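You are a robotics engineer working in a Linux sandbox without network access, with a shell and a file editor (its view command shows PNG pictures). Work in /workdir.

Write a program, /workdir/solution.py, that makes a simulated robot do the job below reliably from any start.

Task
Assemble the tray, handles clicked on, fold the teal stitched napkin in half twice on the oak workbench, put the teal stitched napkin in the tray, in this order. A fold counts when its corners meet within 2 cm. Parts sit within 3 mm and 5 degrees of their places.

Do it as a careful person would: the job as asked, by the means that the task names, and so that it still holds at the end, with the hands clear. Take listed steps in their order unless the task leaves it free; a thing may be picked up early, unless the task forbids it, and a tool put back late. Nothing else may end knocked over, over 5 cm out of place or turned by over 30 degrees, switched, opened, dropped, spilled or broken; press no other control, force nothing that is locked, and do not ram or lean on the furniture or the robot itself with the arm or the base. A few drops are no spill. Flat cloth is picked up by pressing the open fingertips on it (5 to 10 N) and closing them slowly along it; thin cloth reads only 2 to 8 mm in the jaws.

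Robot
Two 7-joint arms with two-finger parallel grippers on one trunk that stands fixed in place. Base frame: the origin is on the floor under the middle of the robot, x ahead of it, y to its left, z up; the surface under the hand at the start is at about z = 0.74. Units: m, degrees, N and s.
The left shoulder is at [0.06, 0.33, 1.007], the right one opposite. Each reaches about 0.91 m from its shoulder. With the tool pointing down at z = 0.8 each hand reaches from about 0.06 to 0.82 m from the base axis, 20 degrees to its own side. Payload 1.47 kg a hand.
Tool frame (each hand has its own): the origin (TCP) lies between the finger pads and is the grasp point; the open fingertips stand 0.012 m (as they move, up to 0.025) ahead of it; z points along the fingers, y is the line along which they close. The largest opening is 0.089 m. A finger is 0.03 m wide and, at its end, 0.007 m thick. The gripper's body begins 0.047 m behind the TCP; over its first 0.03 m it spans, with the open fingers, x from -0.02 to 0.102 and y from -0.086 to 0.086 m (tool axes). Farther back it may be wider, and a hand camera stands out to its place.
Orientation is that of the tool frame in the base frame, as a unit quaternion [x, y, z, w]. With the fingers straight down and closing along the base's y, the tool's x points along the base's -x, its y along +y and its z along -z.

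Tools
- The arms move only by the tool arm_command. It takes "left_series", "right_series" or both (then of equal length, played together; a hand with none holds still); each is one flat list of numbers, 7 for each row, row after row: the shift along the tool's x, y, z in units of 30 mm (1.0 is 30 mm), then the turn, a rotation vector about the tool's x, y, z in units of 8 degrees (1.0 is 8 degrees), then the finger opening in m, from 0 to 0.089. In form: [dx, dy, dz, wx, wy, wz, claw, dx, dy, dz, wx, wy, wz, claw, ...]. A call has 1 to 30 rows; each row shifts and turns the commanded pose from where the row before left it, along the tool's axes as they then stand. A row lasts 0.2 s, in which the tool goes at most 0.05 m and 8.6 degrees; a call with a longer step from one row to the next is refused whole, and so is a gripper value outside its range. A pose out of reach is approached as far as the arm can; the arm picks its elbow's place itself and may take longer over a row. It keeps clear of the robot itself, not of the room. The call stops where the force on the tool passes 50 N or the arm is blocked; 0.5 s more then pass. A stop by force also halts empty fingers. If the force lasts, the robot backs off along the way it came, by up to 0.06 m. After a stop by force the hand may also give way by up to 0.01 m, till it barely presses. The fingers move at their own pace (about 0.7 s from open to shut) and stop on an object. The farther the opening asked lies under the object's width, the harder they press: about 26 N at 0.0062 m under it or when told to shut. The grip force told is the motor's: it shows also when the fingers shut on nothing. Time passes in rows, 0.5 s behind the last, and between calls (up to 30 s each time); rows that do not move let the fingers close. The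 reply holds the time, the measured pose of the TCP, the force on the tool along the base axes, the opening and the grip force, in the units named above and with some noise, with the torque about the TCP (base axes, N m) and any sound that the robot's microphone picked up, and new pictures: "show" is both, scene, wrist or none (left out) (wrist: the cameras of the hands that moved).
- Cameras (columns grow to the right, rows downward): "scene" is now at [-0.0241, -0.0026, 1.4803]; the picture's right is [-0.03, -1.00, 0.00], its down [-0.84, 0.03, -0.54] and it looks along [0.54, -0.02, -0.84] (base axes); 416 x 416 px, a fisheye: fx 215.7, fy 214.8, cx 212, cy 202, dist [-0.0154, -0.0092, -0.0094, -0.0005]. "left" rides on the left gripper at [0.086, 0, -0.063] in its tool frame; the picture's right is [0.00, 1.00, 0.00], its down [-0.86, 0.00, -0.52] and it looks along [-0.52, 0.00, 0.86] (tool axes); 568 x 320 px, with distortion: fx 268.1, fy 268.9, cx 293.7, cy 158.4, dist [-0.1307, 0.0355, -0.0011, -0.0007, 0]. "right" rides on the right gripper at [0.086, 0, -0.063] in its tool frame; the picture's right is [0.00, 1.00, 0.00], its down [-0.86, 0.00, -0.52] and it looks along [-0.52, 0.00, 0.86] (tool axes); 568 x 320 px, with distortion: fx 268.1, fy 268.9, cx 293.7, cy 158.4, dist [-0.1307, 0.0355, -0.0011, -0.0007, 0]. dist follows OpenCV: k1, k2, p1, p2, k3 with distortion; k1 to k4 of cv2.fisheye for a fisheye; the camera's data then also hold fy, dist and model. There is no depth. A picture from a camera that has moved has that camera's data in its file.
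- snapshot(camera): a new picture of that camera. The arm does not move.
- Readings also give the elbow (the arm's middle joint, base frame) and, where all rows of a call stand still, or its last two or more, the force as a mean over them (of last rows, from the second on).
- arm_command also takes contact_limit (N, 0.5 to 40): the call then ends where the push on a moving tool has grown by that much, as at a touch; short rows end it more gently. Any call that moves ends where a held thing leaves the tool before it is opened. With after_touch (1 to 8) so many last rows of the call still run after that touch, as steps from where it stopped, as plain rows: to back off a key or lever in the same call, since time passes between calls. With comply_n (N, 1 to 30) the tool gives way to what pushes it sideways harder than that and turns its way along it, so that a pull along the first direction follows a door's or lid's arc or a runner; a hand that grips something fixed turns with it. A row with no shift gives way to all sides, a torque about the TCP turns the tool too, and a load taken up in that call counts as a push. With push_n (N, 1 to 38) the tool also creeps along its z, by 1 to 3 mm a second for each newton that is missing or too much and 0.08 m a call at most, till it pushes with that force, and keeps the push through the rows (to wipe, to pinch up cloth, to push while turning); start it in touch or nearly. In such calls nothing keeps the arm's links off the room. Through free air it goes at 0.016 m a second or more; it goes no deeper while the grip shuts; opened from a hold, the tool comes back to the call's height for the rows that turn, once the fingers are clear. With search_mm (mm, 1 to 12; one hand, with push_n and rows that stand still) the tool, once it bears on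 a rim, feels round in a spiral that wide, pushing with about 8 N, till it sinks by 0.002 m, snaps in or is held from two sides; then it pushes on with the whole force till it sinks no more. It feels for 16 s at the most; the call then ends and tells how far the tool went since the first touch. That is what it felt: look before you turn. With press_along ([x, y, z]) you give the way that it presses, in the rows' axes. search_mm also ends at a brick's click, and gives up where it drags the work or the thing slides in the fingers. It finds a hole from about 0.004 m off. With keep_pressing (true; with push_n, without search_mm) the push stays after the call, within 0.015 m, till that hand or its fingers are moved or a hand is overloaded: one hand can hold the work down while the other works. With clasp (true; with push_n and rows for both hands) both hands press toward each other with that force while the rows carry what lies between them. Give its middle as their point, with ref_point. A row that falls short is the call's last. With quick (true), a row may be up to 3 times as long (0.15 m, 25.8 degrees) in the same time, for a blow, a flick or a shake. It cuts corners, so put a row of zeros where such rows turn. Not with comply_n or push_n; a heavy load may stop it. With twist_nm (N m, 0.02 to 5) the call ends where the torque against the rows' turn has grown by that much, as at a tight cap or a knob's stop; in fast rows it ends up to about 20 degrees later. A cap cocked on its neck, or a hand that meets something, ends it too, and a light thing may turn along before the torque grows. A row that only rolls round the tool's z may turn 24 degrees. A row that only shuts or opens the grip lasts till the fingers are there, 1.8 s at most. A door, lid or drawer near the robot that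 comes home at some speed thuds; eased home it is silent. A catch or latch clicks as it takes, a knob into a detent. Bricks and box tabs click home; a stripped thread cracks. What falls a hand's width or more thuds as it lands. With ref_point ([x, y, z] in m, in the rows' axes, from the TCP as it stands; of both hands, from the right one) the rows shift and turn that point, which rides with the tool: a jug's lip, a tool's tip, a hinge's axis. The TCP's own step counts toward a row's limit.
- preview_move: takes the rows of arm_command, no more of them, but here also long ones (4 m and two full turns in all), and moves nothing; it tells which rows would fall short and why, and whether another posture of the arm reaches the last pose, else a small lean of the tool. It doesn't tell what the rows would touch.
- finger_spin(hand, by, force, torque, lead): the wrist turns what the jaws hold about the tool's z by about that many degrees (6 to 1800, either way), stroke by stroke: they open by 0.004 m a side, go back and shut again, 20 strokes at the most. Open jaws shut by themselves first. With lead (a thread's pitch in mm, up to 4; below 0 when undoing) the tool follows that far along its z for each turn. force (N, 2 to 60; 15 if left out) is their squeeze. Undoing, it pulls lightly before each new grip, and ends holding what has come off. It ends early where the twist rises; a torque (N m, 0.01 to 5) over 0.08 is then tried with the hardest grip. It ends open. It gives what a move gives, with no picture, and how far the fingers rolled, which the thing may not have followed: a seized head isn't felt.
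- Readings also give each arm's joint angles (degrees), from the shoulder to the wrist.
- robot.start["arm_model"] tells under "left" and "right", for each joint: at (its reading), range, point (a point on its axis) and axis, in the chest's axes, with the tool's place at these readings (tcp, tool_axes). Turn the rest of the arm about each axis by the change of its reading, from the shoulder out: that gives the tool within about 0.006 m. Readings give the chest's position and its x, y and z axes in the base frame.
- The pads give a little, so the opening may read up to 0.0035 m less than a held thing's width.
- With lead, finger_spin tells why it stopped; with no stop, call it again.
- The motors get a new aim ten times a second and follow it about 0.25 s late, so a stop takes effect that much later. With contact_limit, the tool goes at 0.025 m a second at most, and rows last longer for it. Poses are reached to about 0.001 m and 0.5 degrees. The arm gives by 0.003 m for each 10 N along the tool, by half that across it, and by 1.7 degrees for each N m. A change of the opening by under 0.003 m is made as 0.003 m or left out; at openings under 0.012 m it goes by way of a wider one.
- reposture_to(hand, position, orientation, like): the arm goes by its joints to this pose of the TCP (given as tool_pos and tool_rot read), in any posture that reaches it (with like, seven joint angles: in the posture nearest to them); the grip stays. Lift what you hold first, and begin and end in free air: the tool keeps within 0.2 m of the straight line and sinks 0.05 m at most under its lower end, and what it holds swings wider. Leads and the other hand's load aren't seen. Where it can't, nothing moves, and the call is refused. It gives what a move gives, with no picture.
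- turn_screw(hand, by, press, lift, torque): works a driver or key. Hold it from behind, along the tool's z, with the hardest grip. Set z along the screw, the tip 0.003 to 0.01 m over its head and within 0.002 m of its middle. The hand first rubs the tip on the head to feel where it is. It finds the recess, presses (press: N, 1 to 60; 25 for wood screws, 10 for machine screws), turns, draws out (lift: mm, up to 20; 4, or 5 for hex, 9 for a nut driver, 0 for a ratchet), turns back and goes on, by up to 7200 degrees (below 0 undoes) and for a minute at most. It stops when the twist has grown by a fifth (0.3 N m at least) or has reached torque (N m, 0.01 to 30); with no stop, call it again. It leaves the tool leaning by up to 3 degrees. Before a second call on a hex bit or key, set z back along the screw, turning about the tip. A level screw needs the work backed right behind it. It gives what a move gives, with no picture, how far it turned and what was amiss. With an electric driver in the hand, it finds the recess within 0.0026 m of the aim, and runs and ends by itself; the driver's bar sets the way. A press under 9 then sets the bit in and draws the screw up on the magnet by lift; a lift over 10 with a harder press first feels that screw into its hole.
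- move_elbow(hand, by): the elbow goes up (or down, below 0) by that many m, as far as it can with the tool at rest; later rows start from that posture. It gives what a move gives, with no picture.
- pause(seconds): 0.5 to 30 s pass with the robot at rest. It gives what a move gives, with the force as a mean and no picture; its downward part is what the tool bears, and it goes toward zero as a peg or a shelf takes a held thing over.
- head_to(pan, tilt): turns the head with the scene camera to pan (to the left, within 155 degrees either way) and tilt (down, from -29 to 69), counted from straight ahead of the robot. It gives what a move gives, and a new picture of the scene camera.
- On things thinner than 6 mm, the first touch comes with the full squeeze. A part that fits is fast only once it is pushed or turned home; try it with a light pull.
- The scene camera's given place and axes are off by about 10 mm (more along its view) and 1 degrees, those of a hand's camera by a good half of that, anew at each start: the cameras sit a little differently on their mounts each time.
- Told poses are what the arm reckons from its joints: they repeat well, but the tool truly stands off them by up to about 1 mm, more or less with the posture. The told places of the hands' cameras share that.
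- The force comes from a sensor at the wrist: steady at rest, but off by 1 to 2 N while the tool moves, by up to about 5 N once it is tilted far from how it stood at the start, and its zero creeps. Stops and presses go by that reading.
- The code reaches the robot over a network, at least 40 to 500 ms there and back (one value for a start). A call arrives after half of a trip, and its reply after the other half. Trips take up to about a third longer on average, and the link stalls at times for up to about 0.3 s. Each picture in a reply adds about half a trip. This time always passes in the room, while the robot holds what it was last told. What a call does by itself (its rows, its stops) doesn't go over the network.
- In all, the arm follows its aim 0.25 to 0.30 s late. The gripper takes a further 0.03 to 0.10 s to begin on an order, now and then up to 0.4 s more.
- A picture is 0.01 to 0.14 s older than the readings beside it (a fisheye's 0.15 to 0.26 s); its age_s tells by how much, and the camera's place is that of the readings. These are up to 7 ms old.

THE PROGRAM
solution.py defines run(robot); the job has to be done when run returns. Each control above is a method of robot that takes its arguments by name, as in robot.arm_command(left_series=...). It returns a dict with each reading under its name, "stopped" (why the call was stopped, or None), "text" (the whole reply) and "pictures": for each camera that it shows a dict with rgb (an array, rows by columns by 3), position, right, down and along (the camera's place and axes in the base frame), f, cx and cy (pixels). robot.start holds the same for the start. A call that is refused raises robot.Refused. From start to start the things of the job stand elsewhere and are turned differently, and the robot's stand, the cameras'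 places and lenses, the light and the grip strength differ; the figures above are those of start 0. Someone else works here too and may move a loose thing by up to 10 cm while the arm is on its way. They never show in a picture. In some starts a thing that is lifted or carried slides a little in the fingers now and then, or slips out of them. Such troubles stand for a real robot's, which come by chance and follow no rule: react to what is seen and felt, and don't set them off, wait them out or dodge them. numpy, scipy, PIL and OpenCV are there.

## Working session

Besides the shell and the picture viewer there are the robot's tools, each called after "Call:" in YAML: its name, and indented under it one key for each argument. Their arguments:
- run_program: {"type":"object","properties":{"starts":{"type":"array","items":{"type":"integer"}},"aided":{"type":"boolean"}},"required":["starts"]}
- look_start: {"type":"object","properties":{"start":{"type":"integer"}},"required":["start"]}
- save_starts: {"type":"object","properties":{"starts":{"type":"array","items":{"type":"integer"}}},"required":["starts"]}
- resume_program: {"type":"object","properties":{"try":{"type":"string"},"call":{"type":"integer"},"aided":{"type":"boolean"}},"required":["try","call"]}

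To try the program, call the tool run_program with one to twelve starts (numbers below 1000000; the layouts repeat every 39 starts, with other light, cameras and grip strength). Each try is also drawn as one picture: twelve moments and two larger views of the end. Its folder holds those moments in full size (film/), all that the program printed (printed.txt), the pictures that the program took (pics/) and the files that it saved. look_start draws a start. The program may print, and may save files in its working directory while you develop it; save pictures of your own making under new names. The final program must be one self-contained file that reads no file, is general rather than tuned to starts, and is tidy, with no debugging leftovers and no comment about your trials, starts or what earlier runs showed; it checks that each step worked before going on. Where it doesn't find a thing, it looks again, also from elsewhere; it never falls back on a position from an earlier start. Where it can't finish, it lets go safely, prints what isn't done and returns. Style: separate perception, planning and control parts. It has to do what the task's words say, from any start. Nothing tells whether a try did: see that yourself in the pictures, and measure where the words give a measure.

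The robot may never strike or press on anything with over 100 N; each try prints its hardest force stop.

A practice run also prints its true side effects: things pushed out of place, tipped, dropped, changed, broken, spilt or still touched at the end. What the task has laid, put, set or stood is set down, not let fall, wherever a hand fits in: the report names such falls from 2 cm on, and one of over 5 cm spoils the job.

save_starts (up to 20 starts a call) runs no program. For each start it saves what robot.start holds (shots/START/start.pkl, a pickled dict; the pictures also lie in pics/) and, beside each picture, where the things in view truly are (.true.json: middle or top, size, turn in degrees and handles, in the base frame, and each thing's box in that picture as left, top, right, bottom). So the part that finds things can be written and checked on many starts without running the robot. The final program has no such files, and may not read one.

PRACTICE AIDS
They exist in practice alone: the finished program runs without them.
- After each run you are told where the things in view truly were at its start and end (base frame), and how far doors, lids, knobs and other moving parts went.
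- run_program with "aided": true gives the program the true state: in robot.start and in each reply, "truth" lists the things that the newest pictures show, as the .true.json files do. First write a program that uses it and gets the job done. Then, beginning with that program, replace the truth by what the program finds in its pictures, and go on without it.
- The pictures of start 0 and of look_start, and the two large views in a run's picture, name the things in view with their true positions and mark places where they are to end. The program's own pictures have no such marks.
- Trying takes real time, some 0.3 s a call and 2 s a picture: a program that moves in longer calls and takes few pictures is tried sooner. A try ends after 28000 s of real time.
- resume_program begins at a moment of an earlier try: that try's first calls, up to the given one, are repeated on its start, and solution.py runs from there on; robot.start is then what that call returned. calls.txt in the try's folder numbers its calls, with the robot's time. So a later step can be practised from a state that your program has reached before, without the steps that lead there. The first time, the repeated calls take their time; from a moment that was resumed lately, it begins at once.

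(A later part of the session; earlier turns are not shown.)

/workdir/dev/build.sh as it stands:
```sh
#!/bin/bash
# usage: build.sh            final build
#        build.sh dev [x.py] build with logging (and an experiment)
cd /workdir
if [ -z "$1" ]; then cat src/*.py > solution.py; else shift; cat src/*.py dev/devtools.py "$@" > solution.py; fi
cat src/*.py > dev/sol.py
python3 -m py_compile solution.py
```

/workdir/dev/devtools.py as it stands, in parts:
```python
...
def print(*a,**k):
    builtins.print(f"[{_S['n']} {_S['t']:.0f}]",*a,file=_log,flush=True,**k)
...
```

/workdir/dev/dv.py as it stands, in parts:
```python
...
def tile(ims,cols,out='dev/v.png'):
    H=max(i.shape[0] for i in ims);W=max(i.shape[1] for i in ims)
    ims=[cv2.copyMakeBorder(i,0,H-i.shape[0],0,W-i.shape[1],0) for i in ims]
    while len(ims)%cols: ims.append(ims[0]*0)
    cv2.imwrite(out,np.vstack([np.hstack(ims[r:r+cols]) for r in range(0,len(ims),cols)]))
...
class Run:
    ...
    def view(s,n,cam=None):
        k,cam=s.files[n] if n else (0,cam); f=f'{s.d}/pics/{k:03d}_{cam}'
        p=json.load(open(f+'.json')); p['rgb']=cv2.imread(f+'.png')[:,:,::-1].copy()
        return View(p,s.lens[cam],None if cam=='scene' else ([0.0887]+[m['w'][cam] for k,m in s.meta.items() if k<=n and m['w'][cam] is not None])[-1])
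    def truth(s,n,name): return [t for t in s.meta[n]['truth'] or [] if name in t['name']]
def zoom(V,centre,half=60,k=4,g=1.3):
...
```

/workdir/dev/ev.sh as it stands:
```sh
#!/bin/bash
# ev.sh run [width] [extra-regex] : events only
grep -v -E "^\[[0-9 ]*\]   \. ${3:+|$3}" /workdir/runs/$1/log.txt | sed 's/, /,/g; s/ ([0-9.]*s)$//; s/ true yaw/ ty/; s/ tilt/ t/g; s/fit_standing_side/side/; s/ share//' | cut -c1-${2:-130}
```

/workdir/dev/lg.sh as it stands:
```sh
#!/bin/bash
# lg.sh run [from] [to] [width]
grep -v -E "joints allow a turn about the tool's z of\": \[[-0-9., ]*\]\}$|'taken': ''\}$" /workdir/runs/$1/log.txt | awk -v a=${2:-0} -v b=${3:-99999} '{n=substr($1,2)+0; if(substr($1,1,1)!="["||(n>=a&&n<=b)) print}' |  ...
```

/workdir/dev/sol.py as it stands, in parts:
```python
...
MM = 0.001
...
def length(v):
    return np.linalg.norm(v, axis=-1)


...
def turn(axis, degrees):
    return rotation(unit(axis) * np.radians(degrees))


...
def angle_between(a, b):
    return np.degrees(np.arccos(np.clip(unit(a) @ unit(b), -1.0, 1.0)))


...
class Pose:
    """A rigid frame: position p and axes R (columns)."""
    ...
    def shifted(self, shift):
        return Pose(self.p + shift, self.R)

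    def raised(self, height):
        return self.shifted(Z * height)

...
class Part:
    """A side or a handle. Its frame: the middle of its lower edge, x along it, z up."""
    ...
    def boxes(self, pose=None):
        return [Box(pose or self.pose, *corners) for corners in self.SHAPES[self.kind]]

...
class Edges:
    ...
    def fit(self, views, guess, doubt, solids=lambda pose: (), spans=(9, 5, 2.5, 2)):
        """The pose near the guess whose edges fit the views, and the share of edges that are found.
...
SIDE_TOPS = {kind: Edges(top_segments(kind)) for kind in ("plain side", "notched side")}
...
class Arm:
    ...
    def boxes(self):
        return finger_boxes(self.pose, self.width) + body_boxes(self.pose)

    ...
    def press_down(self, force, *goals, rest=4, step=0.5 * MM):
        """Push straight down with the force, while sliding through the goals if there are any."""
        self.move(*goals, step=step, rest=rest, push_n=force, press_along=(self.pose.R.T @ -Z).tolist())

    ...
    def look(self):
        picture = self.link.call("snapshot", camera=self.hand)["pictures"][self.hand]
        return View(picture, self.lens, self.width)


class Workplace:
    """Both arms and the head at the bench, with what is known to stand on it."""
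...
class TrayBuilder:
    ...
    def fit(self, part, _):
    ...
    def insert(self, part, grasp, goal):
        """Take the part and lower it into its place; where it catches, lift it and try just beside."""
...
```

View /workdir/v.png

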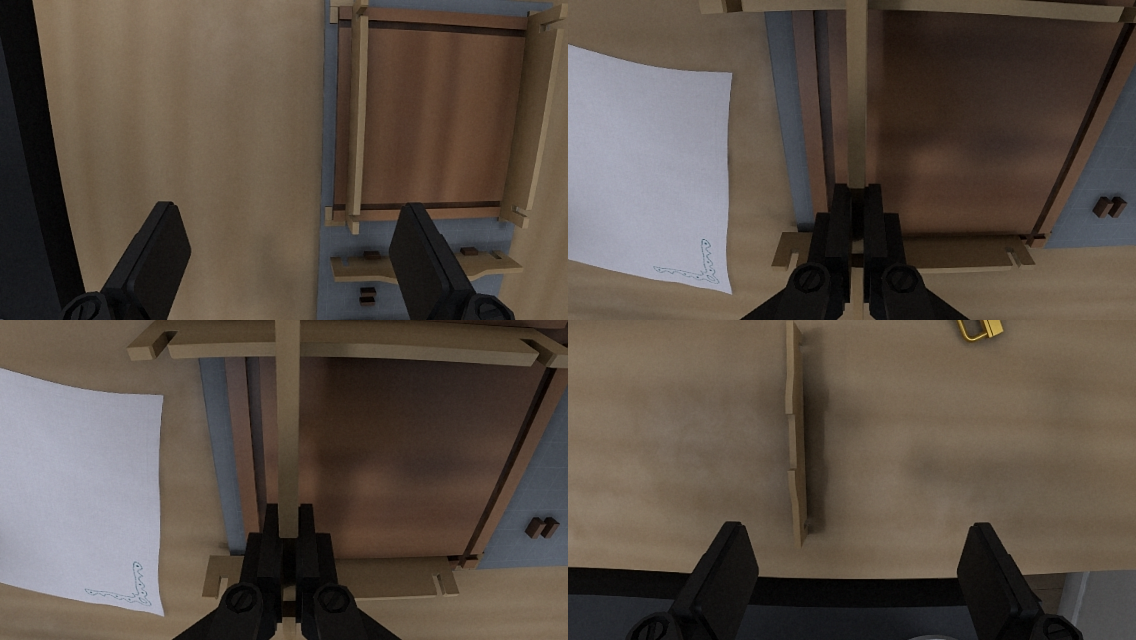

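```bash
cd /workdir && dev/lg.sh 036_start26 141 150 190; echo; dev/lg.sh 036_start33 115 120 190; dev/lg.sh 036_start33 156 160 190; echo; dev/ev.sh 036_start22 150 'fit_tray|plan_spot' | grep -E "push_home|ODD|Mishap|handle|slide"; echo; dev/lg.sh 036_start1 30 45 150
```

```text
[141 281] . r[411.9,-59.8,770.1] F[-1.0,0.2,-0.1] w10.0 J[-88,-20,132,144,13,11,35] 
[142 284] . r[681.7,88.1,835.0] F[-1.0,0.2,-0.2] w10.0 J[-127,-62,146,56,24,56,27] 
[143 284] < fit_tray share 0.61 d [1.3,-1.6,0.0] 0.20 err [1.3,-2.1,-0.3] true yaw -90.0 tilt 0 (0.3s)
[143 284] < fit_handle cost 12 share 0.87 d [1.4,-0.5,-0.4] [0.01,-0.5,0.06] err [-0.9,0.7,-0.2] true yaw 180.0 tilt 1
[144 287] . r[682.1,106.6,827.9] F[-1.2,0.3,0.1] w10.0 J[-128,-66,146,47,24,59,29] 
[144 287] > push_home [-0.3,-0.3,23.4] rot [-0.17  0.17  0.35]
[145 289] .{'contact_limit': 5} r[682.8,107.6,815.0] F[-1.0,0.3,0.6] w10.0 J[-128,-68,146,48,25,57,29] stopped in row 8 (right hand): the force on the tool changed by as much as was asked; t
[146 291] .{'push_n': 30} r[683.4,108.8,814.2] F[-12.0,-6.6,24.0] w10.0 J[-127,-67,145,49,26,56,29] 
[146 291] < push_home off [1.0,1.9,9.7] (0.0s)
[147 292] . r[683.5,108.7,814.4] F[-3.6,-0.6,8.6] w10.0 J[-127,-68,144,49,26,56,29] 
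[147 292] Mishap: the arm fell short of a pose.
[147 292] < plan_spot [420.0,-60.0,739.7] (0.0s)
[148 296] . r[409.5,-61.7,780.1] F[-0.9,0.1,-0.1] w10.0 J[-84,-18,128,145,12,12,35] 
[149 299] .{'contact_limit': 3} r[411.7,-60.8,769.7] F[-1.4,0.3,0.8] w10.0 J[-87,-20,132,145,15,10,34] stopped in row 10 (right hand): the force on the tool changed by as much as was asked; 
[150 300] . r[411.6,-60.9,769.6] F[-1.2,0.3,0.0] w30.0 J[-87,-20,132,145,15,10,34] 

[115 180] < fit_tray share 0.86 d [-0.6,0.3,0.1] 0.17 err [-0.5,-0.6,-0.0] true yaw -90.0 tilt 0 (0.0s)
[115 180] < fit_handle cost 5 share 0.95 d [0.0,-1.1,0.2] [0.05,-0.31,-0.12] err [0.1,-0.5,-1.8] true yaw 0.0 tilt 0
[116 182] . r[622.3,57.5,833.0] F[0.0,0.2,-0.7] w9.9 J[64,40,-32,103,-34,13,75] 
[116 182] > push_home [0.3,0.2,23.6] rot [ 0.02 -0.14 -0.17]
[117 184] .{'contact_limit': 5} r[622.5,57.6,816.7] F[0.2,0.0,0.2] w9.9 J[64,43,-32,102,-34,11,77] stopped in row 8 (right hand): the force on the tool changed by as much as was asked; the 
[118 186] .{'push_n': 30} r[623.2,58.4,802.6] F[-2.1,-0.3,8.1] w9.9 J[65,45,-34,102,-34,9,79] 
[118 186] ODD {'heard': 'snap'}
[118 186] < push_home off [1.2,1.1,-6.8] (0.0s)
[119 187] . r[623.1,58.4,802.5] F[-0.2,0.2,-0.2] w29.9 J[65,45,-34,102,-34,9,79] 
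[120 188] . r[623.2,57.6,851.0] F[0.1,0.1,-0.2] w29.9 J[64,38,-31,103,-33,15,73] 
[156 260] . r[639.5,-108.8,825.9] F[0.1,0.2,-0.7] w9.9 J[-10,46,42,86,-34,61,40] 
[156 260] > push_home [-0.3,0.2,24.4] rot [-0.08  0.21  0.03]
[157 263] .{'contact_limit': 5} r[640.4,-108.4,812.6] F[0.5,-0.3,0.5] w9.9 J[-9,47,41,87,-34,59,40] stopped in row 8 (right hand): the force on the tool changed by as much as was asked; the 
[158 264] .{'push_n': 30} r[640.2,-107.3,800.4] F[-3.9,-1.7,14.4] w9.6 J[-9,48,40,87,-34,58,40] 
[158 264] ODD {'heard': 'snap'}
[158 264] < push_home off [0.4,1.7,-1.1] (0.0s)
[159 266] . r[641.0,-107.9,800.7] F[0.2,-0.5,0.1] w29.9 J[-9,48,40,87,-34,58,40] 
[160 267] . r[638.8,-109.2,846.1] F[-0.3,-0.4,-0.2] w29.9 J[-10,44,42,86,-31,62,39] 

[24 48] < find_handle [666.5,-468.6,752.2] yaw 179.1 t 98.3 err [0.2,0.6,-0.4] ty -1.0 t 97
[28 54] < find_handle [509.4,-506.4,747.8] yaw -82.5 t 88.8 err [0.6,-0.7,-1.8] ty -82.0 t 97
[38 71] > push_home [0.4,-0.3,10.0] rot [0.17 0.09 0.01]
[40 75] < push_home off [0.1,0.2,-0.1]
[58 102] > push_home [0.3,-0.1,10.5] rot [-0.18  0.1  -0.24]
[61 108] < slide_in True [-1. -0.  0.]
[63 111] < push_home off [-1.4,-0.6,-0.3]
[81 138] > push_home [-0.3,0.1,40.0] rot [ 0.   -0.21  0.3 ]
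[83 142] < push_home off [0.5,0.5,14.8]
[85 145] > push_home [0.4,0.3,40.0] rot [0.   0.02 0.07]
[87 150] < push_home off [0.3,0.3,-0.2]
[103 174] > push_home [0.4,0.4,39.8] rot [0.01 0.02 0.04]
[105 180] < push_home off [0.6,0.2,-0.0]
[115 192] < find_handle [509.4,-506.2,750.3] yaw -82.6 t 96.1 err [0.7,-0.6,-1.6] ty -82.0 t 97
[115 192] < is_home False handle [-80.2,-413.8,-23.5] yaw -82.7 t 96.0
[123 212] < fit_handle cost 258 0.71 d [-0.1,2.0,-0.3] [6.82,-0.96,-1.29] err [-0.2,-1.5,-1.3] ty 180.0 t 58
[137 240] < find_handle [385.4,-56.4,739.5] yaw 179.6 t 0.8 err [0.5,-1.2,-0.5] ty 180.0 t 0
[137 240] < is_home False handle [-203.7,36.0,-34.2] yaw 179.5 t 0.8
[137 240] < plan_fitting handle tip [0.0,0.0,2.9] lean 0 t 0 spare 143 roll -41 -24 goal [589.2,-92.3,801.1]
[142 251] < fit_handle cost 56 0.79 d [0.7,0.1,-1.2] [-0.01,5.82,-0.0] err [-2.1,0.5,-2.3] ty -180.0 t 0
[143 253] > push_home [-0.2,0.4,24.2] rot [-0.09 -0.12 -0.1 ]
[145 257] ODD {'heard': 'snap'}
[145 257] < push_home off [0.9,0.9,-0.8]
[147 260] Mishap: the arm fell short of a pose.
[153 270] < find_handle [589.9,-91.4,775.2] yaw -0.2 t 2.0 err [-0.7,-0.3,1.1] ty -180.0 t 1
[153 270] < is_home True handle [0.3,-0.2,1.1] yaw -0.2 t 2.0
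[157 276] < find_handle [666.4,-469.5,752.2] yaw -1.2 t 99.9 err [0.0,-0.3,-0.9] ty -1.0 t 97
[157 276] < is_home False handle [76.4,-212.4,-22.1] yaw -1.3 t 100.0
[166 299] < fit_handle cost 41 0.91 d [-0.9,0.2,-0.3] [-1.52,0.19,-0.26] err [0.5,-0.9,-0.9] ty 180.0 t 51
[180 328] < find_handle [384.3,-56.2,740.1] yaw -0.2 t 0.3 err [0.2,-1.2,0.1] ty -180.0 t 0
[180 328] < is_home False handle [-205.3,201.2,-33.8] yaw -0.3 t 0.3
[180 328] < plan_fitting handle tip [0.0,0.0,2.9] lean 0 t 0 spare 188 roll -41 -8 goal [589.7,-257.2,801.5]
[185 338] < fit_handle cost 59 0.79 d [-0.8,0.1,-1.2] [-0.04,-5.67,-0.02] err [-1.6,-0.5,-1.6] ty 180.0 t 0
[186 340] > push_home [0.3,0.2,23.8] rot [ 0.03 -0.12  0.28]
[188 344] < push_home off [2.4,1.4,7.9]
[189 345] Mishap: the arm fell short of a pose.
[197 359] < find_handle [384.1,-56.1,740.6] yaw 0.0 t 0.2 err [1.1,-1.1,0.6] ty -180.0 t 0
[197 359] < is_home False handle [-205.8,201.6,-33.2] yaw -0.1 t 0.2
[197 359] < plan_fitting handle tip [0.0,0.0,2.9] lean 0 t 0 spare 188 roll -40 -8 goal [590.1,-257.5,801.3]
[202 370] < fit_handle cost 63 0.79 d [-0.5,-0.2,-1.4] [-0.03,-4.81,0.03] err [-1.5,-1.4,-0.4] ty 180.0 t 0
[203 372] > push_home [0.0,-0.1,24.4] rot [ 0.04 -0.18  0.27]
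[205 376] ODD {'heard': 'snap'}
[205 376] < push_home off [1.4,-0.1,-2.6]
[207 380] Mishap: the arm fell short of a pose.
[207 380] Stopped: the arm fell short of a pose. Not done: clicking the handles on.

[30 57] < find_handle [567.1,-371.0,752.5] yaw 47.4 tilt 100.9 err [-0.0,0.9,-0.9] true yaw 47.0 tilt 97 (1.0s)
[30 57] < survey None (4.1s)
[30 57] < plan_loose_grasp True w 44.0 op 64.0 tip [0.0,-2.9,12.9] z [ 0.   -0.97  0.24] roll -55 (0.3s)
[31 61] . r[642.3,-120.2,815.9] F[0.3,-0.1,0.2] w64.1 J[8,40,16,87,-13,56,63] 
[32 63] .{'contact_limit': 6} r[642.5,-120.7,779.8] F[-0.2,-0.2,0.3] w64.1 J[8,43,15,88,-14,52,63] 
[33 65] . r[642.4,-120.8,779.9] F[0.3,0.0,0.3] w44.1 J[8,43,15,88,-14,52,63] 
[33 65] < plan_spot [405.0,-60.0,739.9] (0.0s)
[34 66] . r[595.7,-109.5,820.0] F[0.4,0.2,0.5] w0.0 J[3,30,19,104,-2,45,66] stopped in row 4 (right hand): the held thing left the tool; the commanded
[34 66] Mishap: a handle slipped out of the fingers.
[35 70] . r[565.1,-170.3,896.0] F[0.2,-0.4,0.4] w88.7 J[-17,5,34,135,0,16,-7] 
[37 72] . r[524.4,-75.1,896.4] F[0.2,-0.7,-0.1] w88.7 J[-5,5,34,134,-16,17,18] 
[38 72] < fit_tray share 0.97 d [-0.0,-0.1,-0.1] -0.02 err [0.7,0.8,-0.2] true yaw -90.0 tilt 0 (0.1s)
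[38 72] < find_handle None (0.7s)
[39 75] . r[587.0,-104.8,907.6] F[-0.2,-0.3,0.0] w88.7 J[-3,26,31,97,-15,62,9] 
[40 75] < find_handle [659.6,-129.3,780.1] yaw 53.8 tilt 138.2 err [-1.1,4.0,8.7] true yaw -123.0 tilt 87 (1.2s)
[40 75] < plan_loose_grasp True w 44.0 op 64.0 tip [0.0,5.1,14.7] z [0.   0.92 0.4 ] roll -65 (0.3s)
[41 80] . r[632.7,-115.5,818.6] F[0.0,-0.6,0.2] w64.1 J[18,29,6,109,-44,31,97] 
[42 82] .{'contact_limit': 6} r[646.6,-120.5,787.0] F[0.2,-0.6,-0.1] w64.1 J[19,34,4,106,-46,29,98] 
[43 83] . r[646.5,-121.0,786.7] F[0.0,-0.6,0.2] w0.0 J[19,34,4,106,-46,28,98] 
[44 85] . r[646.5,-120.7,787.3] F[-0.1,-0.2,0.6] w64.1 J[19,34,4,106,-46,28,98] 
[45 86] . r[632.2,-114.9,818.8] F[-0.1,-0.6,0.3] w64.1 J[19,29,6,109,-44,30,97] 
[45 86] Mishap: the fingers missed a handle.
[45 86] Stopped: the fingers missed a handle. Not done: fitting the tray's sides,clicking the handles on.
[45 86] END
```

```bash
cd /workdir && cat dev/dv.py; ls runs/036_start2/pics | tail -n 10; ls runs/036_start1/pics | tail -n 10;  ls runs/036_start26/pics | tail -n 16
```

```text
import sys,pickle,time,json,glob,os; sys.path.insert(0,'/workdir/dev')
from sol import *
np.set_printoptions(linewidth=200,suppress=True,precision=2)
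def rect(view,pose,U,V,u0,u1,v0,v1,off=(0,0,0),k=8,gain=1.5,step=5):
    u=np.arange(u0,u1,1/k);v=np.arange(v1,v0,-1/k)
    P=(np.array(off)+u[None,:,None]*np.array(U)+v[:,None,None]*np.array(V))*MM
    m=view.project(pose(P)).astype(np.float32)
    im=np.clip(cv2.remap(view.rgb[:,:,::-1].copy(),m[...,0],m[...,1],cv2.INTER_CUBIC)*gain,0,255).astype(np.uint8)
    for a in range(-300,300,step):
        x=int(round((a-u0)*k));y=int(round((v1-a)*k))
        if 0<=x<im.shape[1]: im[::8,x]=(0,255,0); cv2.putText(im,str(a),(x+1,10),0,0.35,(0,255,255),1)
        if 0<=y<im.shape[0]: im[y,::8]=(0,255,0); cv2.putText(im,str(a),(1,y-1),0,0.35,(0,255,255),1)
    return im
def tile(ims,cols,out='dev/v.png'):
    H=max(i.shape[0] for i in ims);W=max(i.shape[1] for i in ims)
    ims=[cv2.copyMakeBorder(i,0,H-i.shape[0],0,W-i.shape[1],0) for i in ims]
    while len(ims)%cols: ims.append(ims[0]*0)
    cv2.imwrite(out,np.vstack([np.hstack(ims[r:r+cols]) for r in range(0,len(ims),cols)]))
def ld(f): return pickle.load(open(f,'rb'))
def things(s,name=None):
    out=[]
    for cam in('scene','right','left'):
        for t in json.load(open(f'/workdir/shots/{s}/pics/000_{cam}.true.json'))['things']:
            t.pop('box',None)
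            if t not in out: out.append(t)
    return [t for t in out if name is None or t['name']==name]
def bgr(V,g=1.2): return np.clip(V.rgb[:,:,::-1]*g,0,255).astype(np.uint8).copy()
def clearance(P,boxes,e=0.1): return min(b.distance(P).min() for b in boxes)
class Run:
    def __init__(s,name,tag='survey'):
        s.d=f'/workdir/runs/{name}'; s.meta={m['n']:m for m in map(json.loads,open(s.d+'/meta.jsonl'))}
        s.lens={c:Lens() for c in('left','right','scene')}; s.kit=None
        if tag and os.path.exists(f'{s.d}/state_{tag}.pkl'):
            st=ld(f'{s.d}/state_{tag}.pkl')
            for c,(e,b) in st['lens'].items(): s.lens[c].error=e; s.lens[c].bench_colour=b
            s.kit=Kit(Pose(*st['kit'][:2])); s.parts=st['kit'][2]
        files=sorted((int(os.path.basename(f)[:-4].split('_')[0]),os.path.basename(f)[:-4].split('_')[1]) for f in glob.glob(s.d+'/pics/*.png'))
        files=[f for f in files if f[0]>0]
        calls=[n for n,m in sorted(s.meta.items()) if m['name'] in('snapshot','head_to')]
        s.files=dict(zip(calls,files[len(files)-len(calls):] if len(files)>len(calls) else files)); s.pics=[(n,f[1]) for n,f in s.files.items()]
    def view(s,n,cam=None):
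        k,cam=s.files[n] if n else (0,cam); f=f'{s.d}/pics/{k:03d}_{cam}'
        p=json.load(open(f+'.json')); p['rgb']=cv2.imread(f+'.png')[:,:,::-1].copy()
        return View(p,s.lens[cam],None if cam=='scene' else ([0.0887]+[m['w'][cam] for k,m in s.meta.items() if k<=n and m['w'][cam] is not None])[-1])
    def truth(s,n,name): return [t for t in s.meta[n]['truth'] or [] if name in t['name']]
def zoom(V,centre,half=60,k=4,g=1.3):
    c=np.round(V.project(centre)).astype(int) if len(centre)==3 else np.array(centre); o=c-half
    im=cv2.warpAffine(bgr(V,g),np.float32([[k,0,-o[0]*k+(k-1)/2],[0,k,-o[1]*k+(k-1)/2]]),(2*half*k,2*half*k),flags=cv2.INTER_CUBIC)
    def draw(P,col=(0,255,0),line=False):
        q=np.round(((V.project(P)-o)*k+(k-1)/2)*8).astype(np.int32)
        if line: cv2.polylines(im,[q],False,col,1,cv2.LINE_AA,3)
        else:
            for a in q: cv2.circle(im,tuple(a.tolist()),8,col,-1,cv2.LINE_AA,3)
    return im,draw
def draw_handle(draw,H,col=(0,255,0)):
    draw(H(BAIL_LINE),col,True)
    for i,j in itertools.combinations(range(8),2):
        if bin(i^j).count('1')==1: draw(H(CLIP_CORNERS[[i,j]]),col,True)
def recal(r):
    T=np.array(things(int(r.d.split('start')[1])%39,'tray')[0]['top'])
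    for l in r.lens.values(): l.error=np.zeros(6)
    K=Kit(Pose(at_level(T,0.74)))
    p,_=calibrate([r.view(k) for k,c in r.pics if c=='right'][:3],K,(30,30,.25,5)); r.kit=Kit(p)
    calibrate([r.view(k) for k,c in r.pics if c=='left'][:2],r.kit,(.3,.3,.1,.1))
    return r
def tpose(t):
    h=t['size'][2]/2; P=Pose(t['centre'],turn(Z,t['yaw'])@turn(X,t['tilt'])); return P@Pose([0,0,-h])
def draw_edges(im,V,E,pose,solids=(),span=2.5):
    pts,nor,pix,n=E.match(V,pose,span,solids); e=edge_misfit(V,pose,(pts,nor,pix,n))
    keep=V.sees(pose(E.points+0.5*MM*E.outward),solids)
    for q in V.project(pose(E.points[keep])): cv2.circle(im,tuple(np.round(q).astype(int).tolist()),1,(0,0,255),-1)
    for q,a in zip(V.project(pose(pts)),e):
        cv2.circle(im,tuple(np.round(q).astype(int).tolist()),1,(0,255,0) if abs(a)<1 else (255,0,0),-1)
    return im
142_right.json
142_right.png
144_right.json
144_right.png
146_right.json
146_right.png
149_right.json
149_right.png
151_right.json
151_right.png
032_right.json
032_right.png
037_right.json
037_right.png
045_right.json
045_right.png
047_right.json
047_right.png
049_right.json
049_right.png
151_left.json
151_left.png
152_right.json
152_right.png
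166_right.json
166_right.png
169_right.json
169_right.png
174_right.json
174_right.png
188_right.json
188_right.png
190_right.json
190_right.png
196_right.json
196_right.png
```

```bash
cd /workdir && cat > /tmp/a.py <<'E'
import sys; sys.path.insert(0,'dev')
from dv import *
r=Run('036_start1'); print(r.pics[-4:]); ims=[]
for n in (36,38,40):
    t=min(r.truth(n,'handle'),key=lambda t:-t['centre'][1]); print(t)
    im,d=zoom(r.view(n),np.array(t['centre']),55,3); ims.append(im)
r=Run('036_start2'); print(r.pics[-4:])
for n in (119,121,125):
    t=max(r.truth(n,'handle'),key=lambda t:t['centre'][0]); print(t)
    im,d=zoom(r.view(n),np.array(t['centre']),55,3); ims.append(im)
tile(ims,3,'v.png')
E
python3 /tmp/a.py
```

```text
[(30, 'right'), (36, 'right'), (38, 'right'), (40, 'right')]
{'name': 'brass handle', 'centre': [0.652, -0.125, 0.758], 'size': [0.044, 0.01, 0.036], 'yaw': -123.0, 'tilt': 87, 'foot_top_z': [0.746, 0.77]}
{'name': 'brass handle', 'centre': [0.652, -0.125, 0.758], 'size': [0.044, 0.01, 0.036], 'yaw': -123.0, 'tilt': 87, 'foot_top_z': [0.746, 0.77]}
{'name': 'brass handle', 'centre': [0.652, -0.125, 0.758], 'size': [0.044, 0.01, 0.036], 'yaw': -123.0, 'tilt': 87, 'foot_top_z': [0.746, 0.77]}
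[(119, 'right'), (121, 'right'), (123, 'right'), (125, 'right')]
{'name': 'brass handle', 'centre': [0.731, -0.445, 0.75], 'size': [0.044, 0.01, 0.036], 'yaw': 35.0, 'tilt': 97, 'foot_top_z': [0.744, 0.757]}
{'name': 'brass handle', 'centre': [0.731, -0.445, 0.75], 'size': [0.044, 0.01, 0.036], 'yaw': 35.0, 'tilt': 97, 'foot_top_z': [0.744, 0.757]}
{'name': 'brass handle', 'centre': [0.731, -0.445, 0.75], 'size': [0.044, 0.01, 0.036], 'yaw': 35.0, 'tilt': 97, 'foot_top_z': [0.744, 0.757]}
```

View /workdir/v.png

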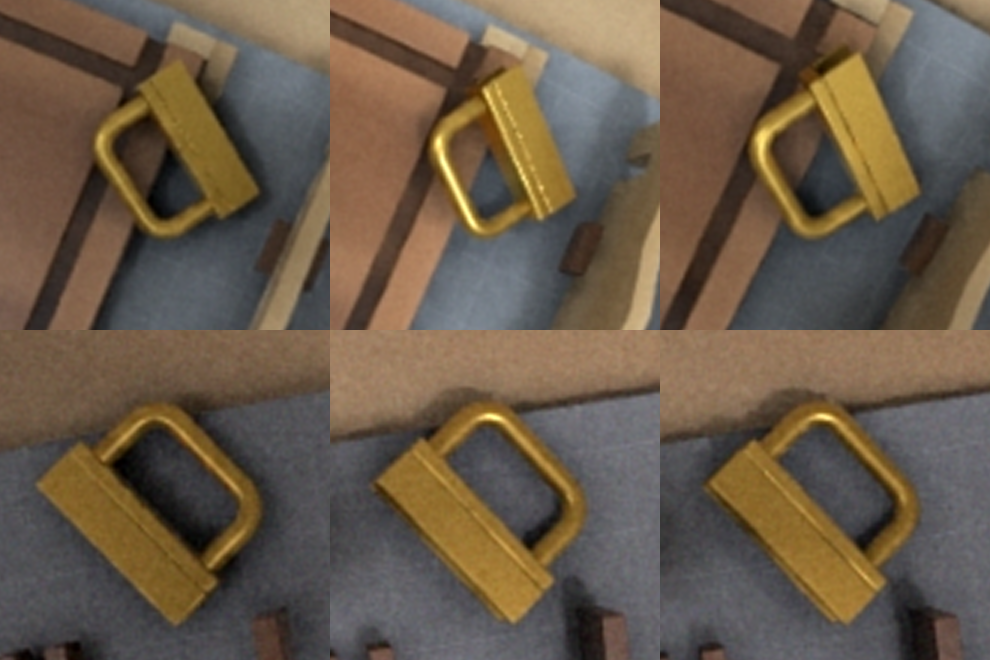

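```bash
cd /workdir && cat > dev/x_push.py <<'E'
def experiment(robot):
    place=Workplace(robot); a=place.right; a.opening=0.0
    a.press_down(30,rest=4)
    a.press_down(30,rest=12)
    a.press_down(38,rest=12)
    a.press_down(38,rest=12,)
    a.look(); print(truth('handle'),truth('notched'))
E
dev/build.sh dev dev/x_push.py
```

```text
(no output)
```

Call:
resume_program:
  try: "runs/036_start22"
  call: 265
  aided: true

```text
refused: call: 1 to 207 in that try
```

```bash
cd /workdir && grep -n "push_n" runs/036_start22/calls.txt | cut -c1-150 | tail -n 5;  grep -n "push_n" runs/036_start26/calls.txt | cut -c1-150 | tail -n 3; sed -n '180,192p' runs/036_start22/calls.txt | cut -c1-120
```

```text
180 328.0 s snapshot
181 331.9 s arm_command
182 334.0 s arm_command
183 335.2 s arm_command
184 338.4 s arm_command
185 338.6 s snapshot
186 340.5 s arm_command
187 342.5 s arm_command
188 344.1 s arm_command
189 345.3 s arm_command
190 348.5 s arm_command
191 351.4 s arm_command
192 352.6 s arm_command
```

Call:
resume_program:
  try: "runs/036_start22"
  call: 187
  aided: true

```text
start 22: the program ran to its end; ended at 354 s after 5 calls; force stops 0; side effects: nt base is still touched; nt right is still touched; nt left grip is still touched; picture: runs/037_start22/film.png
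truly, at the start (base frame, m): notched tray side middle [0.588, -0.32, 0.767], turned 0.0 degrees; plain tray side middle [0.588, -0.366, 0.763], turned 0.0 degrees; notched tray side middle [0.588, -0.412, 0.767], turned 0.0 degrees; plain tray side middle [0.588, -0.458, 0.763], turned 0.0 degrees; brass handle middle [0.666, -0.487, 0.75], turned -1.0 degrees; brass handle middle [0.491, -0.508, 0.75], turned -82.0 degrees; teal stitched napkin middle [0.551, 0.112, 0.741], its own corners [[0.685, -0.008, 0.741], [0.673, 0.236, 0.742], [0.426, 0.227, 0.741], [0.438, -0.017, 0.743]], 100% lying open; oak workbench top [0.598, -0.49, 0.74], turned -90.0 degrees; tray top [0.588, -0.175, 0.754], turned -90.0 degrees; napkin tray middle [0.588, -0.175, 0.75], turned -90.0 degrees; tray parts board middle [0.588, -0.31, 0.751], turned -90.0 degrees
truly, at the end (base frame, m): notched tray side middle [0.59, -0.09, 0.771], turned 0.0 degrees; plain tray side middle [0.673, -0.174, 0.767], turned 90.0 degrees; notched tray side middle [0.59, -0.257, 0.771], turned 0.0 degrees; plain tray side middle [0.507, -0.174, 0.767], turned 90.0 degrees; brass handle middle [0.591, -0.255, 0.801], turned -180.0 degrees; teal stitched napkin middle [0.551, 0.112, 0.741], its own corners [[0.685, -0.008, 0.741], [0.673, 0.236, 0.742], [0.426, 0.227, 0.741], [0.438, -0.017, 0.743]], 100% lying open; oak workbench top [0.598, -0.49, 0.74], turned -90.0 degrees; tray top [0.59, -0.174, 0.754], turned -90.0 degrees; tray parts board middle [0.589, -0.309, 0.751], turned -90.0 degrees; napkin tray middle [0.59, -0.174, 0.75], turned -90.0 degrees; reel stand leaflet middle [0.856, 0.63, 1.133], turned -90.0 degrees; sample book leaflet middle [0.856, 0.63, 0.833], turned -90.0 degrees
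```

```bash
cd /workdir && cut -c1-700 runs/037_start22/log.txt; dev/lg.sh 036_start22 184 189 150; dev/lg.sh 036_start22 202 206 150; dev/lg.sh 036_start22 142 146 150
```

```text
[1 344]   . arm_c {'push_n': 30} r[593.1,-256.0,809.7] F[-9.5,-2.5,26.8] w10.1 J[-31,32,43,111,-30,48,28] 
[2 347]   . arm_c {'push_n': 30} r[595.0,-255.7,802.5] F[-6.7,-2.8,28.2] w9.7 J[-30,33,42,111,-31,46,29] 
[3 350]   . arm_c {'push_n': 38} r[597.8,-255.6,778.6] F[-5.4,-4.0,37.8] w10.5 J[-28,36,39,111,-34,44,30] 
[4 354]   . arm_c {'push_n': 38} r[597.9,-255.6,778.6] F[-5.2,-3.9,37.7] w10.5 J[-28,36,39,111,-34,44,30] 
[5 354] [{'name': 'brass handle', 'centre': [0.591, -0.255, 0.801], 'size': [0.044, 0.01, 0.036], 'yaw': -180.0, 'tilt': 4, 'foot_top_z': [0.783, 0.819]}, {'name': 'brass handle', 'centre': [0.59, -0.09, 0.792], 'size': [0.044, 0.01, 0.036], 'yaw': -180.0, 'tilt': 0, 'foot_top_z': [0.774, 0.81]}] [{'name': 'notched tray side', 'centre': [0.59, -0.09, 0.771], 'size': [0.196, 0.006, 0.042], 'yaw': 0.0, 'tilt': 0, 'foot_top_z': [0.75, 0.792]}, {'name': 'notched tray side', 'centre': [0.59, -0.257, 0.771], 'size': [0.196, 0.006, 0.042], 'yaw': 0.0, 'tilt': 1, 'foot_top_z': [0.75, 0.792]}]
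[5 354] END
[184 338] . r[590.4,-237.6,831.4] F[0.2,-0.4,-0.3] w9.7 J[-31,31,46,110,-28,51,29] 
[185 338] < fit_tray share 0.81 d [0.3,-0.3,-0.1] 0.07 err [1.0,-0.5,-0.1] true yaw -90.0 tilt 0 (0.0s)
[185 338] < fit_handle cost 59 share 0.79 d [-0.8,0.1,-1.2] [-0.04,-5.67,-0.02] err [-1.6,-0.5,-1.6] true yaw 180.0 tilt 0
[186 340] . r[590.9,-257.3,825.6] F[0.3,-0.1,-0.3] w9.7 J[-33,31,45,111,-28,50,27] 
[186 340] > push_home [0.3,0.2,23.8] rot [ 0.03 -0.12  0.28]
[187 342] .{'contact_limit': 5} r[591.3,-256.7,811.5] F[0.0,-0.5,1.0] w9.7 J[-32,32,44,111,-30,48,28] stopped in row 7 (right hand): the force on the 
[188 344] .{'push_n': 30} r[593.0,-256.1,809.7] F[-9.4,-2.6,27.4] w10.1 J[-31,32,43,111,-30,47,28] 
[188 344] < push_home off [2.4,1.4,7.9] (0.0s)
[189 345] . r[590.8,-257.2,810.3] F[0.3,-0.4,0.0] w10.1 J[-32,32,43,111,-29,48,27] 
[189 345] Mishap: the arm fell short of a pose.
[189 345] < plan_spot [385.0,-55.0,739.9] (0.0s)
[202 370] < fit_tray share 0.82 d [0.3,-1.1,-0.1] 0.08 err [1.3,-1.6,-0.1] true yaw -90.0 tilt 0 (0.0s)
[202 370] < fit_handle cost 63 share 0.79 d [-0.5,-0.2,-1.4] [-0.03,-4.81,0.03] err [-1.5,-1.4,-0.4] true yaw 180.0 tilt 0
[203 372] . r[590.6,-258.7,824.9] F[0.2,-0.2,-0.4] w9.7 J[-124,-36,125,110,37,54,-17] 
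[203 372] > push_home [0.0,-0.1,24.4] rot [ 0.04 -0.18  0.27]
[204 375] .{'contact_limit': 5} r[590.9,-259.0,802.8] F[0.1,-0.2,0.6] w9.7 J[-125,-39,127,110,40,52,-19] stopped in row 10 (right hand): the force on 
[205 376] .{'push_n': 30} r[592.0,-258.7,797.9] F[-9.0,-0.6,23.0] w9.7 J[-126,-40,127,110,41,51,-20] 
[205 376] ODD {'heard': 'snap'}
[205 376] < push_home off [1.4,-0.1,-2.6] (0.0s)
[206 379] . r[591.8,-258.4,798.1] F[0.1,-0.3,0.1] w30.0 J[-125,-39,127,110,41,51,-20] 
[142 251] < fit_tray share 0.81 d [0.9,0.7,0.0] 0.10 err [1.1,0.4,-0.2] true yaw -90.0 tilt 0 (0.0s)
[142 251] < fit_handle cost 56 share 0.79 d [0.7,0.1,-1.2] [-0.01,5.82,-0.0] err [-2.1,0.5,-2.3] true yaw -180.0 tilt 0
[143 253] . r[590.0,-91.2,824.8] F[0.3,-0.1,-0.3] w9.7 J[-13,40,45,98,-33,56,45] 
[143 253] > push_home [-0.2,0.4,24.2] rot [-0.09 -0.12 -0.1 ]
[144 256] .{'contact_limit': 5} r[590.8,-91.6,810.1] F[0.1,-0.2,0.8] w9.7 J[-12,41,44,98,-34,55,45] stopped in row 8 (right hand): the force on the to
[145 257] .{'push_n': 30} r[591.1,-90.7,799.8] F[-9.8,-7.0,24.5] w9.7 J[-11,42,43,98,-35,54,46] 
[145 257] ODD {'heard': 'snap'}
[145 257] < push_home off [0.9,0.9,-0.8] (0.0s)
[146 259] . r[590.6,-90.6,799.9] F[0.4,-0.1,0.2] w30.0 J[-11,42,43,99,-35,54,46] 
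```

```bash
cd /workdir && cat > dev/t_slide.py <<'E'
import sys; sys.path.insert(0,'dev')
from dv import *
for name in sorted(glob.glob('runs/036_*')):
    r=Run(os.path.basename(name))
    for n,c in r.pics:
        if c!='right': continue
        V=r.view(n)
        if not 0.004<V.opening<0.008: continue
        ts=[t for t in r.truth(n,'side') if length(np.array(t['centre'])-V.tool.p)<0.05]
        if not ts: continue
        t=min(ts,key=lambda t:length(np.array(t['centre'])-V.tool.p)); kind=t['name'].split()[0]+' side'
        lean=angle_between(V.tool.R[:,2],-Z)
        P=Pose(t['centre'],turn(Z,V.tool.yaw))@Pose([0,0,-t['size'][2]/2])
        P=P.shifted(V.tool.R[:,1]*((V.tool.p-P(Z*0.03))@V.tool.R[:,1]))
        out=[]
        for s in (0,6,14):
            g=P.raised(s*MM); part=Part(kind,g)
            p,sh=SIDE_TOPS[kind].fit([V],g,(0.01,1.5,12,0.01,1.0,1.0),lambda at:part.boxes(at),(6,4,2.5,2))
            out.append(f"{(p.p[2]-P.p[2])*1000:5.1f} {sh:.2f} {p.tilt:.1f}")
        print(name[9:],n,kind[:5],f"{lean:.0f}",' | '.join(out))
E
python3 dev/t_slide.py
```

```text
start0 39 plain 0  -0.4 0.96 0.1 |  -0.4 0.96 0.1 |  -0.4 0.96 0.1
start0 53 plain 0   0.0 0.98 0.8 |   0.0 0.98 0.8 |   0.1 0.96 0.8
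start0 71 plain 1   1.1 0.98 0.9 |   1.1 0.98 0.9 |   1.2 0.98 0.9
start0 94 notch 0   0.8 0.70 0.9 |   0.8 0.70 0.9 |   0.8 0.69 0.9
start0 157 notch 0   0.4 0.90 0.9 |   6.7 0.46 1.3 |   0.4 0.90 0.9
start2 37 plain 0  12.5 0.62 1.1 |  -2.4 0.90 0.3 |  24.0 0.37 1.5
start2 63 plain 0  12.8 0.73 1.4 |  -1.9 0.90 0.8 |  25.3 0.71 0.1
start2 90 notch 0  -0.6 0.81 0.5 |  -0.6 0.81 0.6 |  14.5 0.44 0.1
start2 108 notch 0  -0.6 0.73 0.5 |  -2.9 0.68 0.5 |  14.7 0.32 0.1
start22 37 plain 0   0.0 1.00 0.7 |  -0.0 1.00 0.7 |  -0.9 0.98 1.1
start22 57 plain 0  -0.1 1.00 0.2 |  -0.1 1.00 0.2 |  -0.1 1.00 0.2
start22 78 notch 0  -0.1 0.79 0.7 |   5.9 0.57 2.5 |  -0.1 0.76 0.7
start22 102 notch 0  -0.2 0.86 1.0 |   5.9 0.57 2.6 |  -0.2 0.86 1.0
start26 37 plain 40  -1.2 0.52 0.5 |  -1.2 0.54 0.5 |  -3.9 0.64 0.5
start26 57 plain 0   7.4 0.68 0.1 |   7.3 0.68 0.0 |  22.2 0.37 0.2
start26 75 notch 16   0.2 0.90 1.4 |  -3.9 0.83 0.5 |  15.3 0.35 1.0
start26 93 notch 0  -1.2 0.71 0.7 |   4.7 0.50 0.8 |  14.0 0.22 0.0
start33 39 plain 16   0.3 1.00 0.1 |   0.4 1.00 0.2 |   0.3 1.00 0.2
start33 57 plain 0  -0.3 0.92 0.7 |  -0.3 0.92 0.7 |  -0.4 0.89 0.6
start33 75 notch 0   0.0 0.83 0.7 |  -0.1 0.71 0.7 |  12.5 0.27 0.0
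start33 97 notch 0  -0.4 0.84 0.5 |  -0.3 0.84 0.6 |  18.0 0.39 0.0
```

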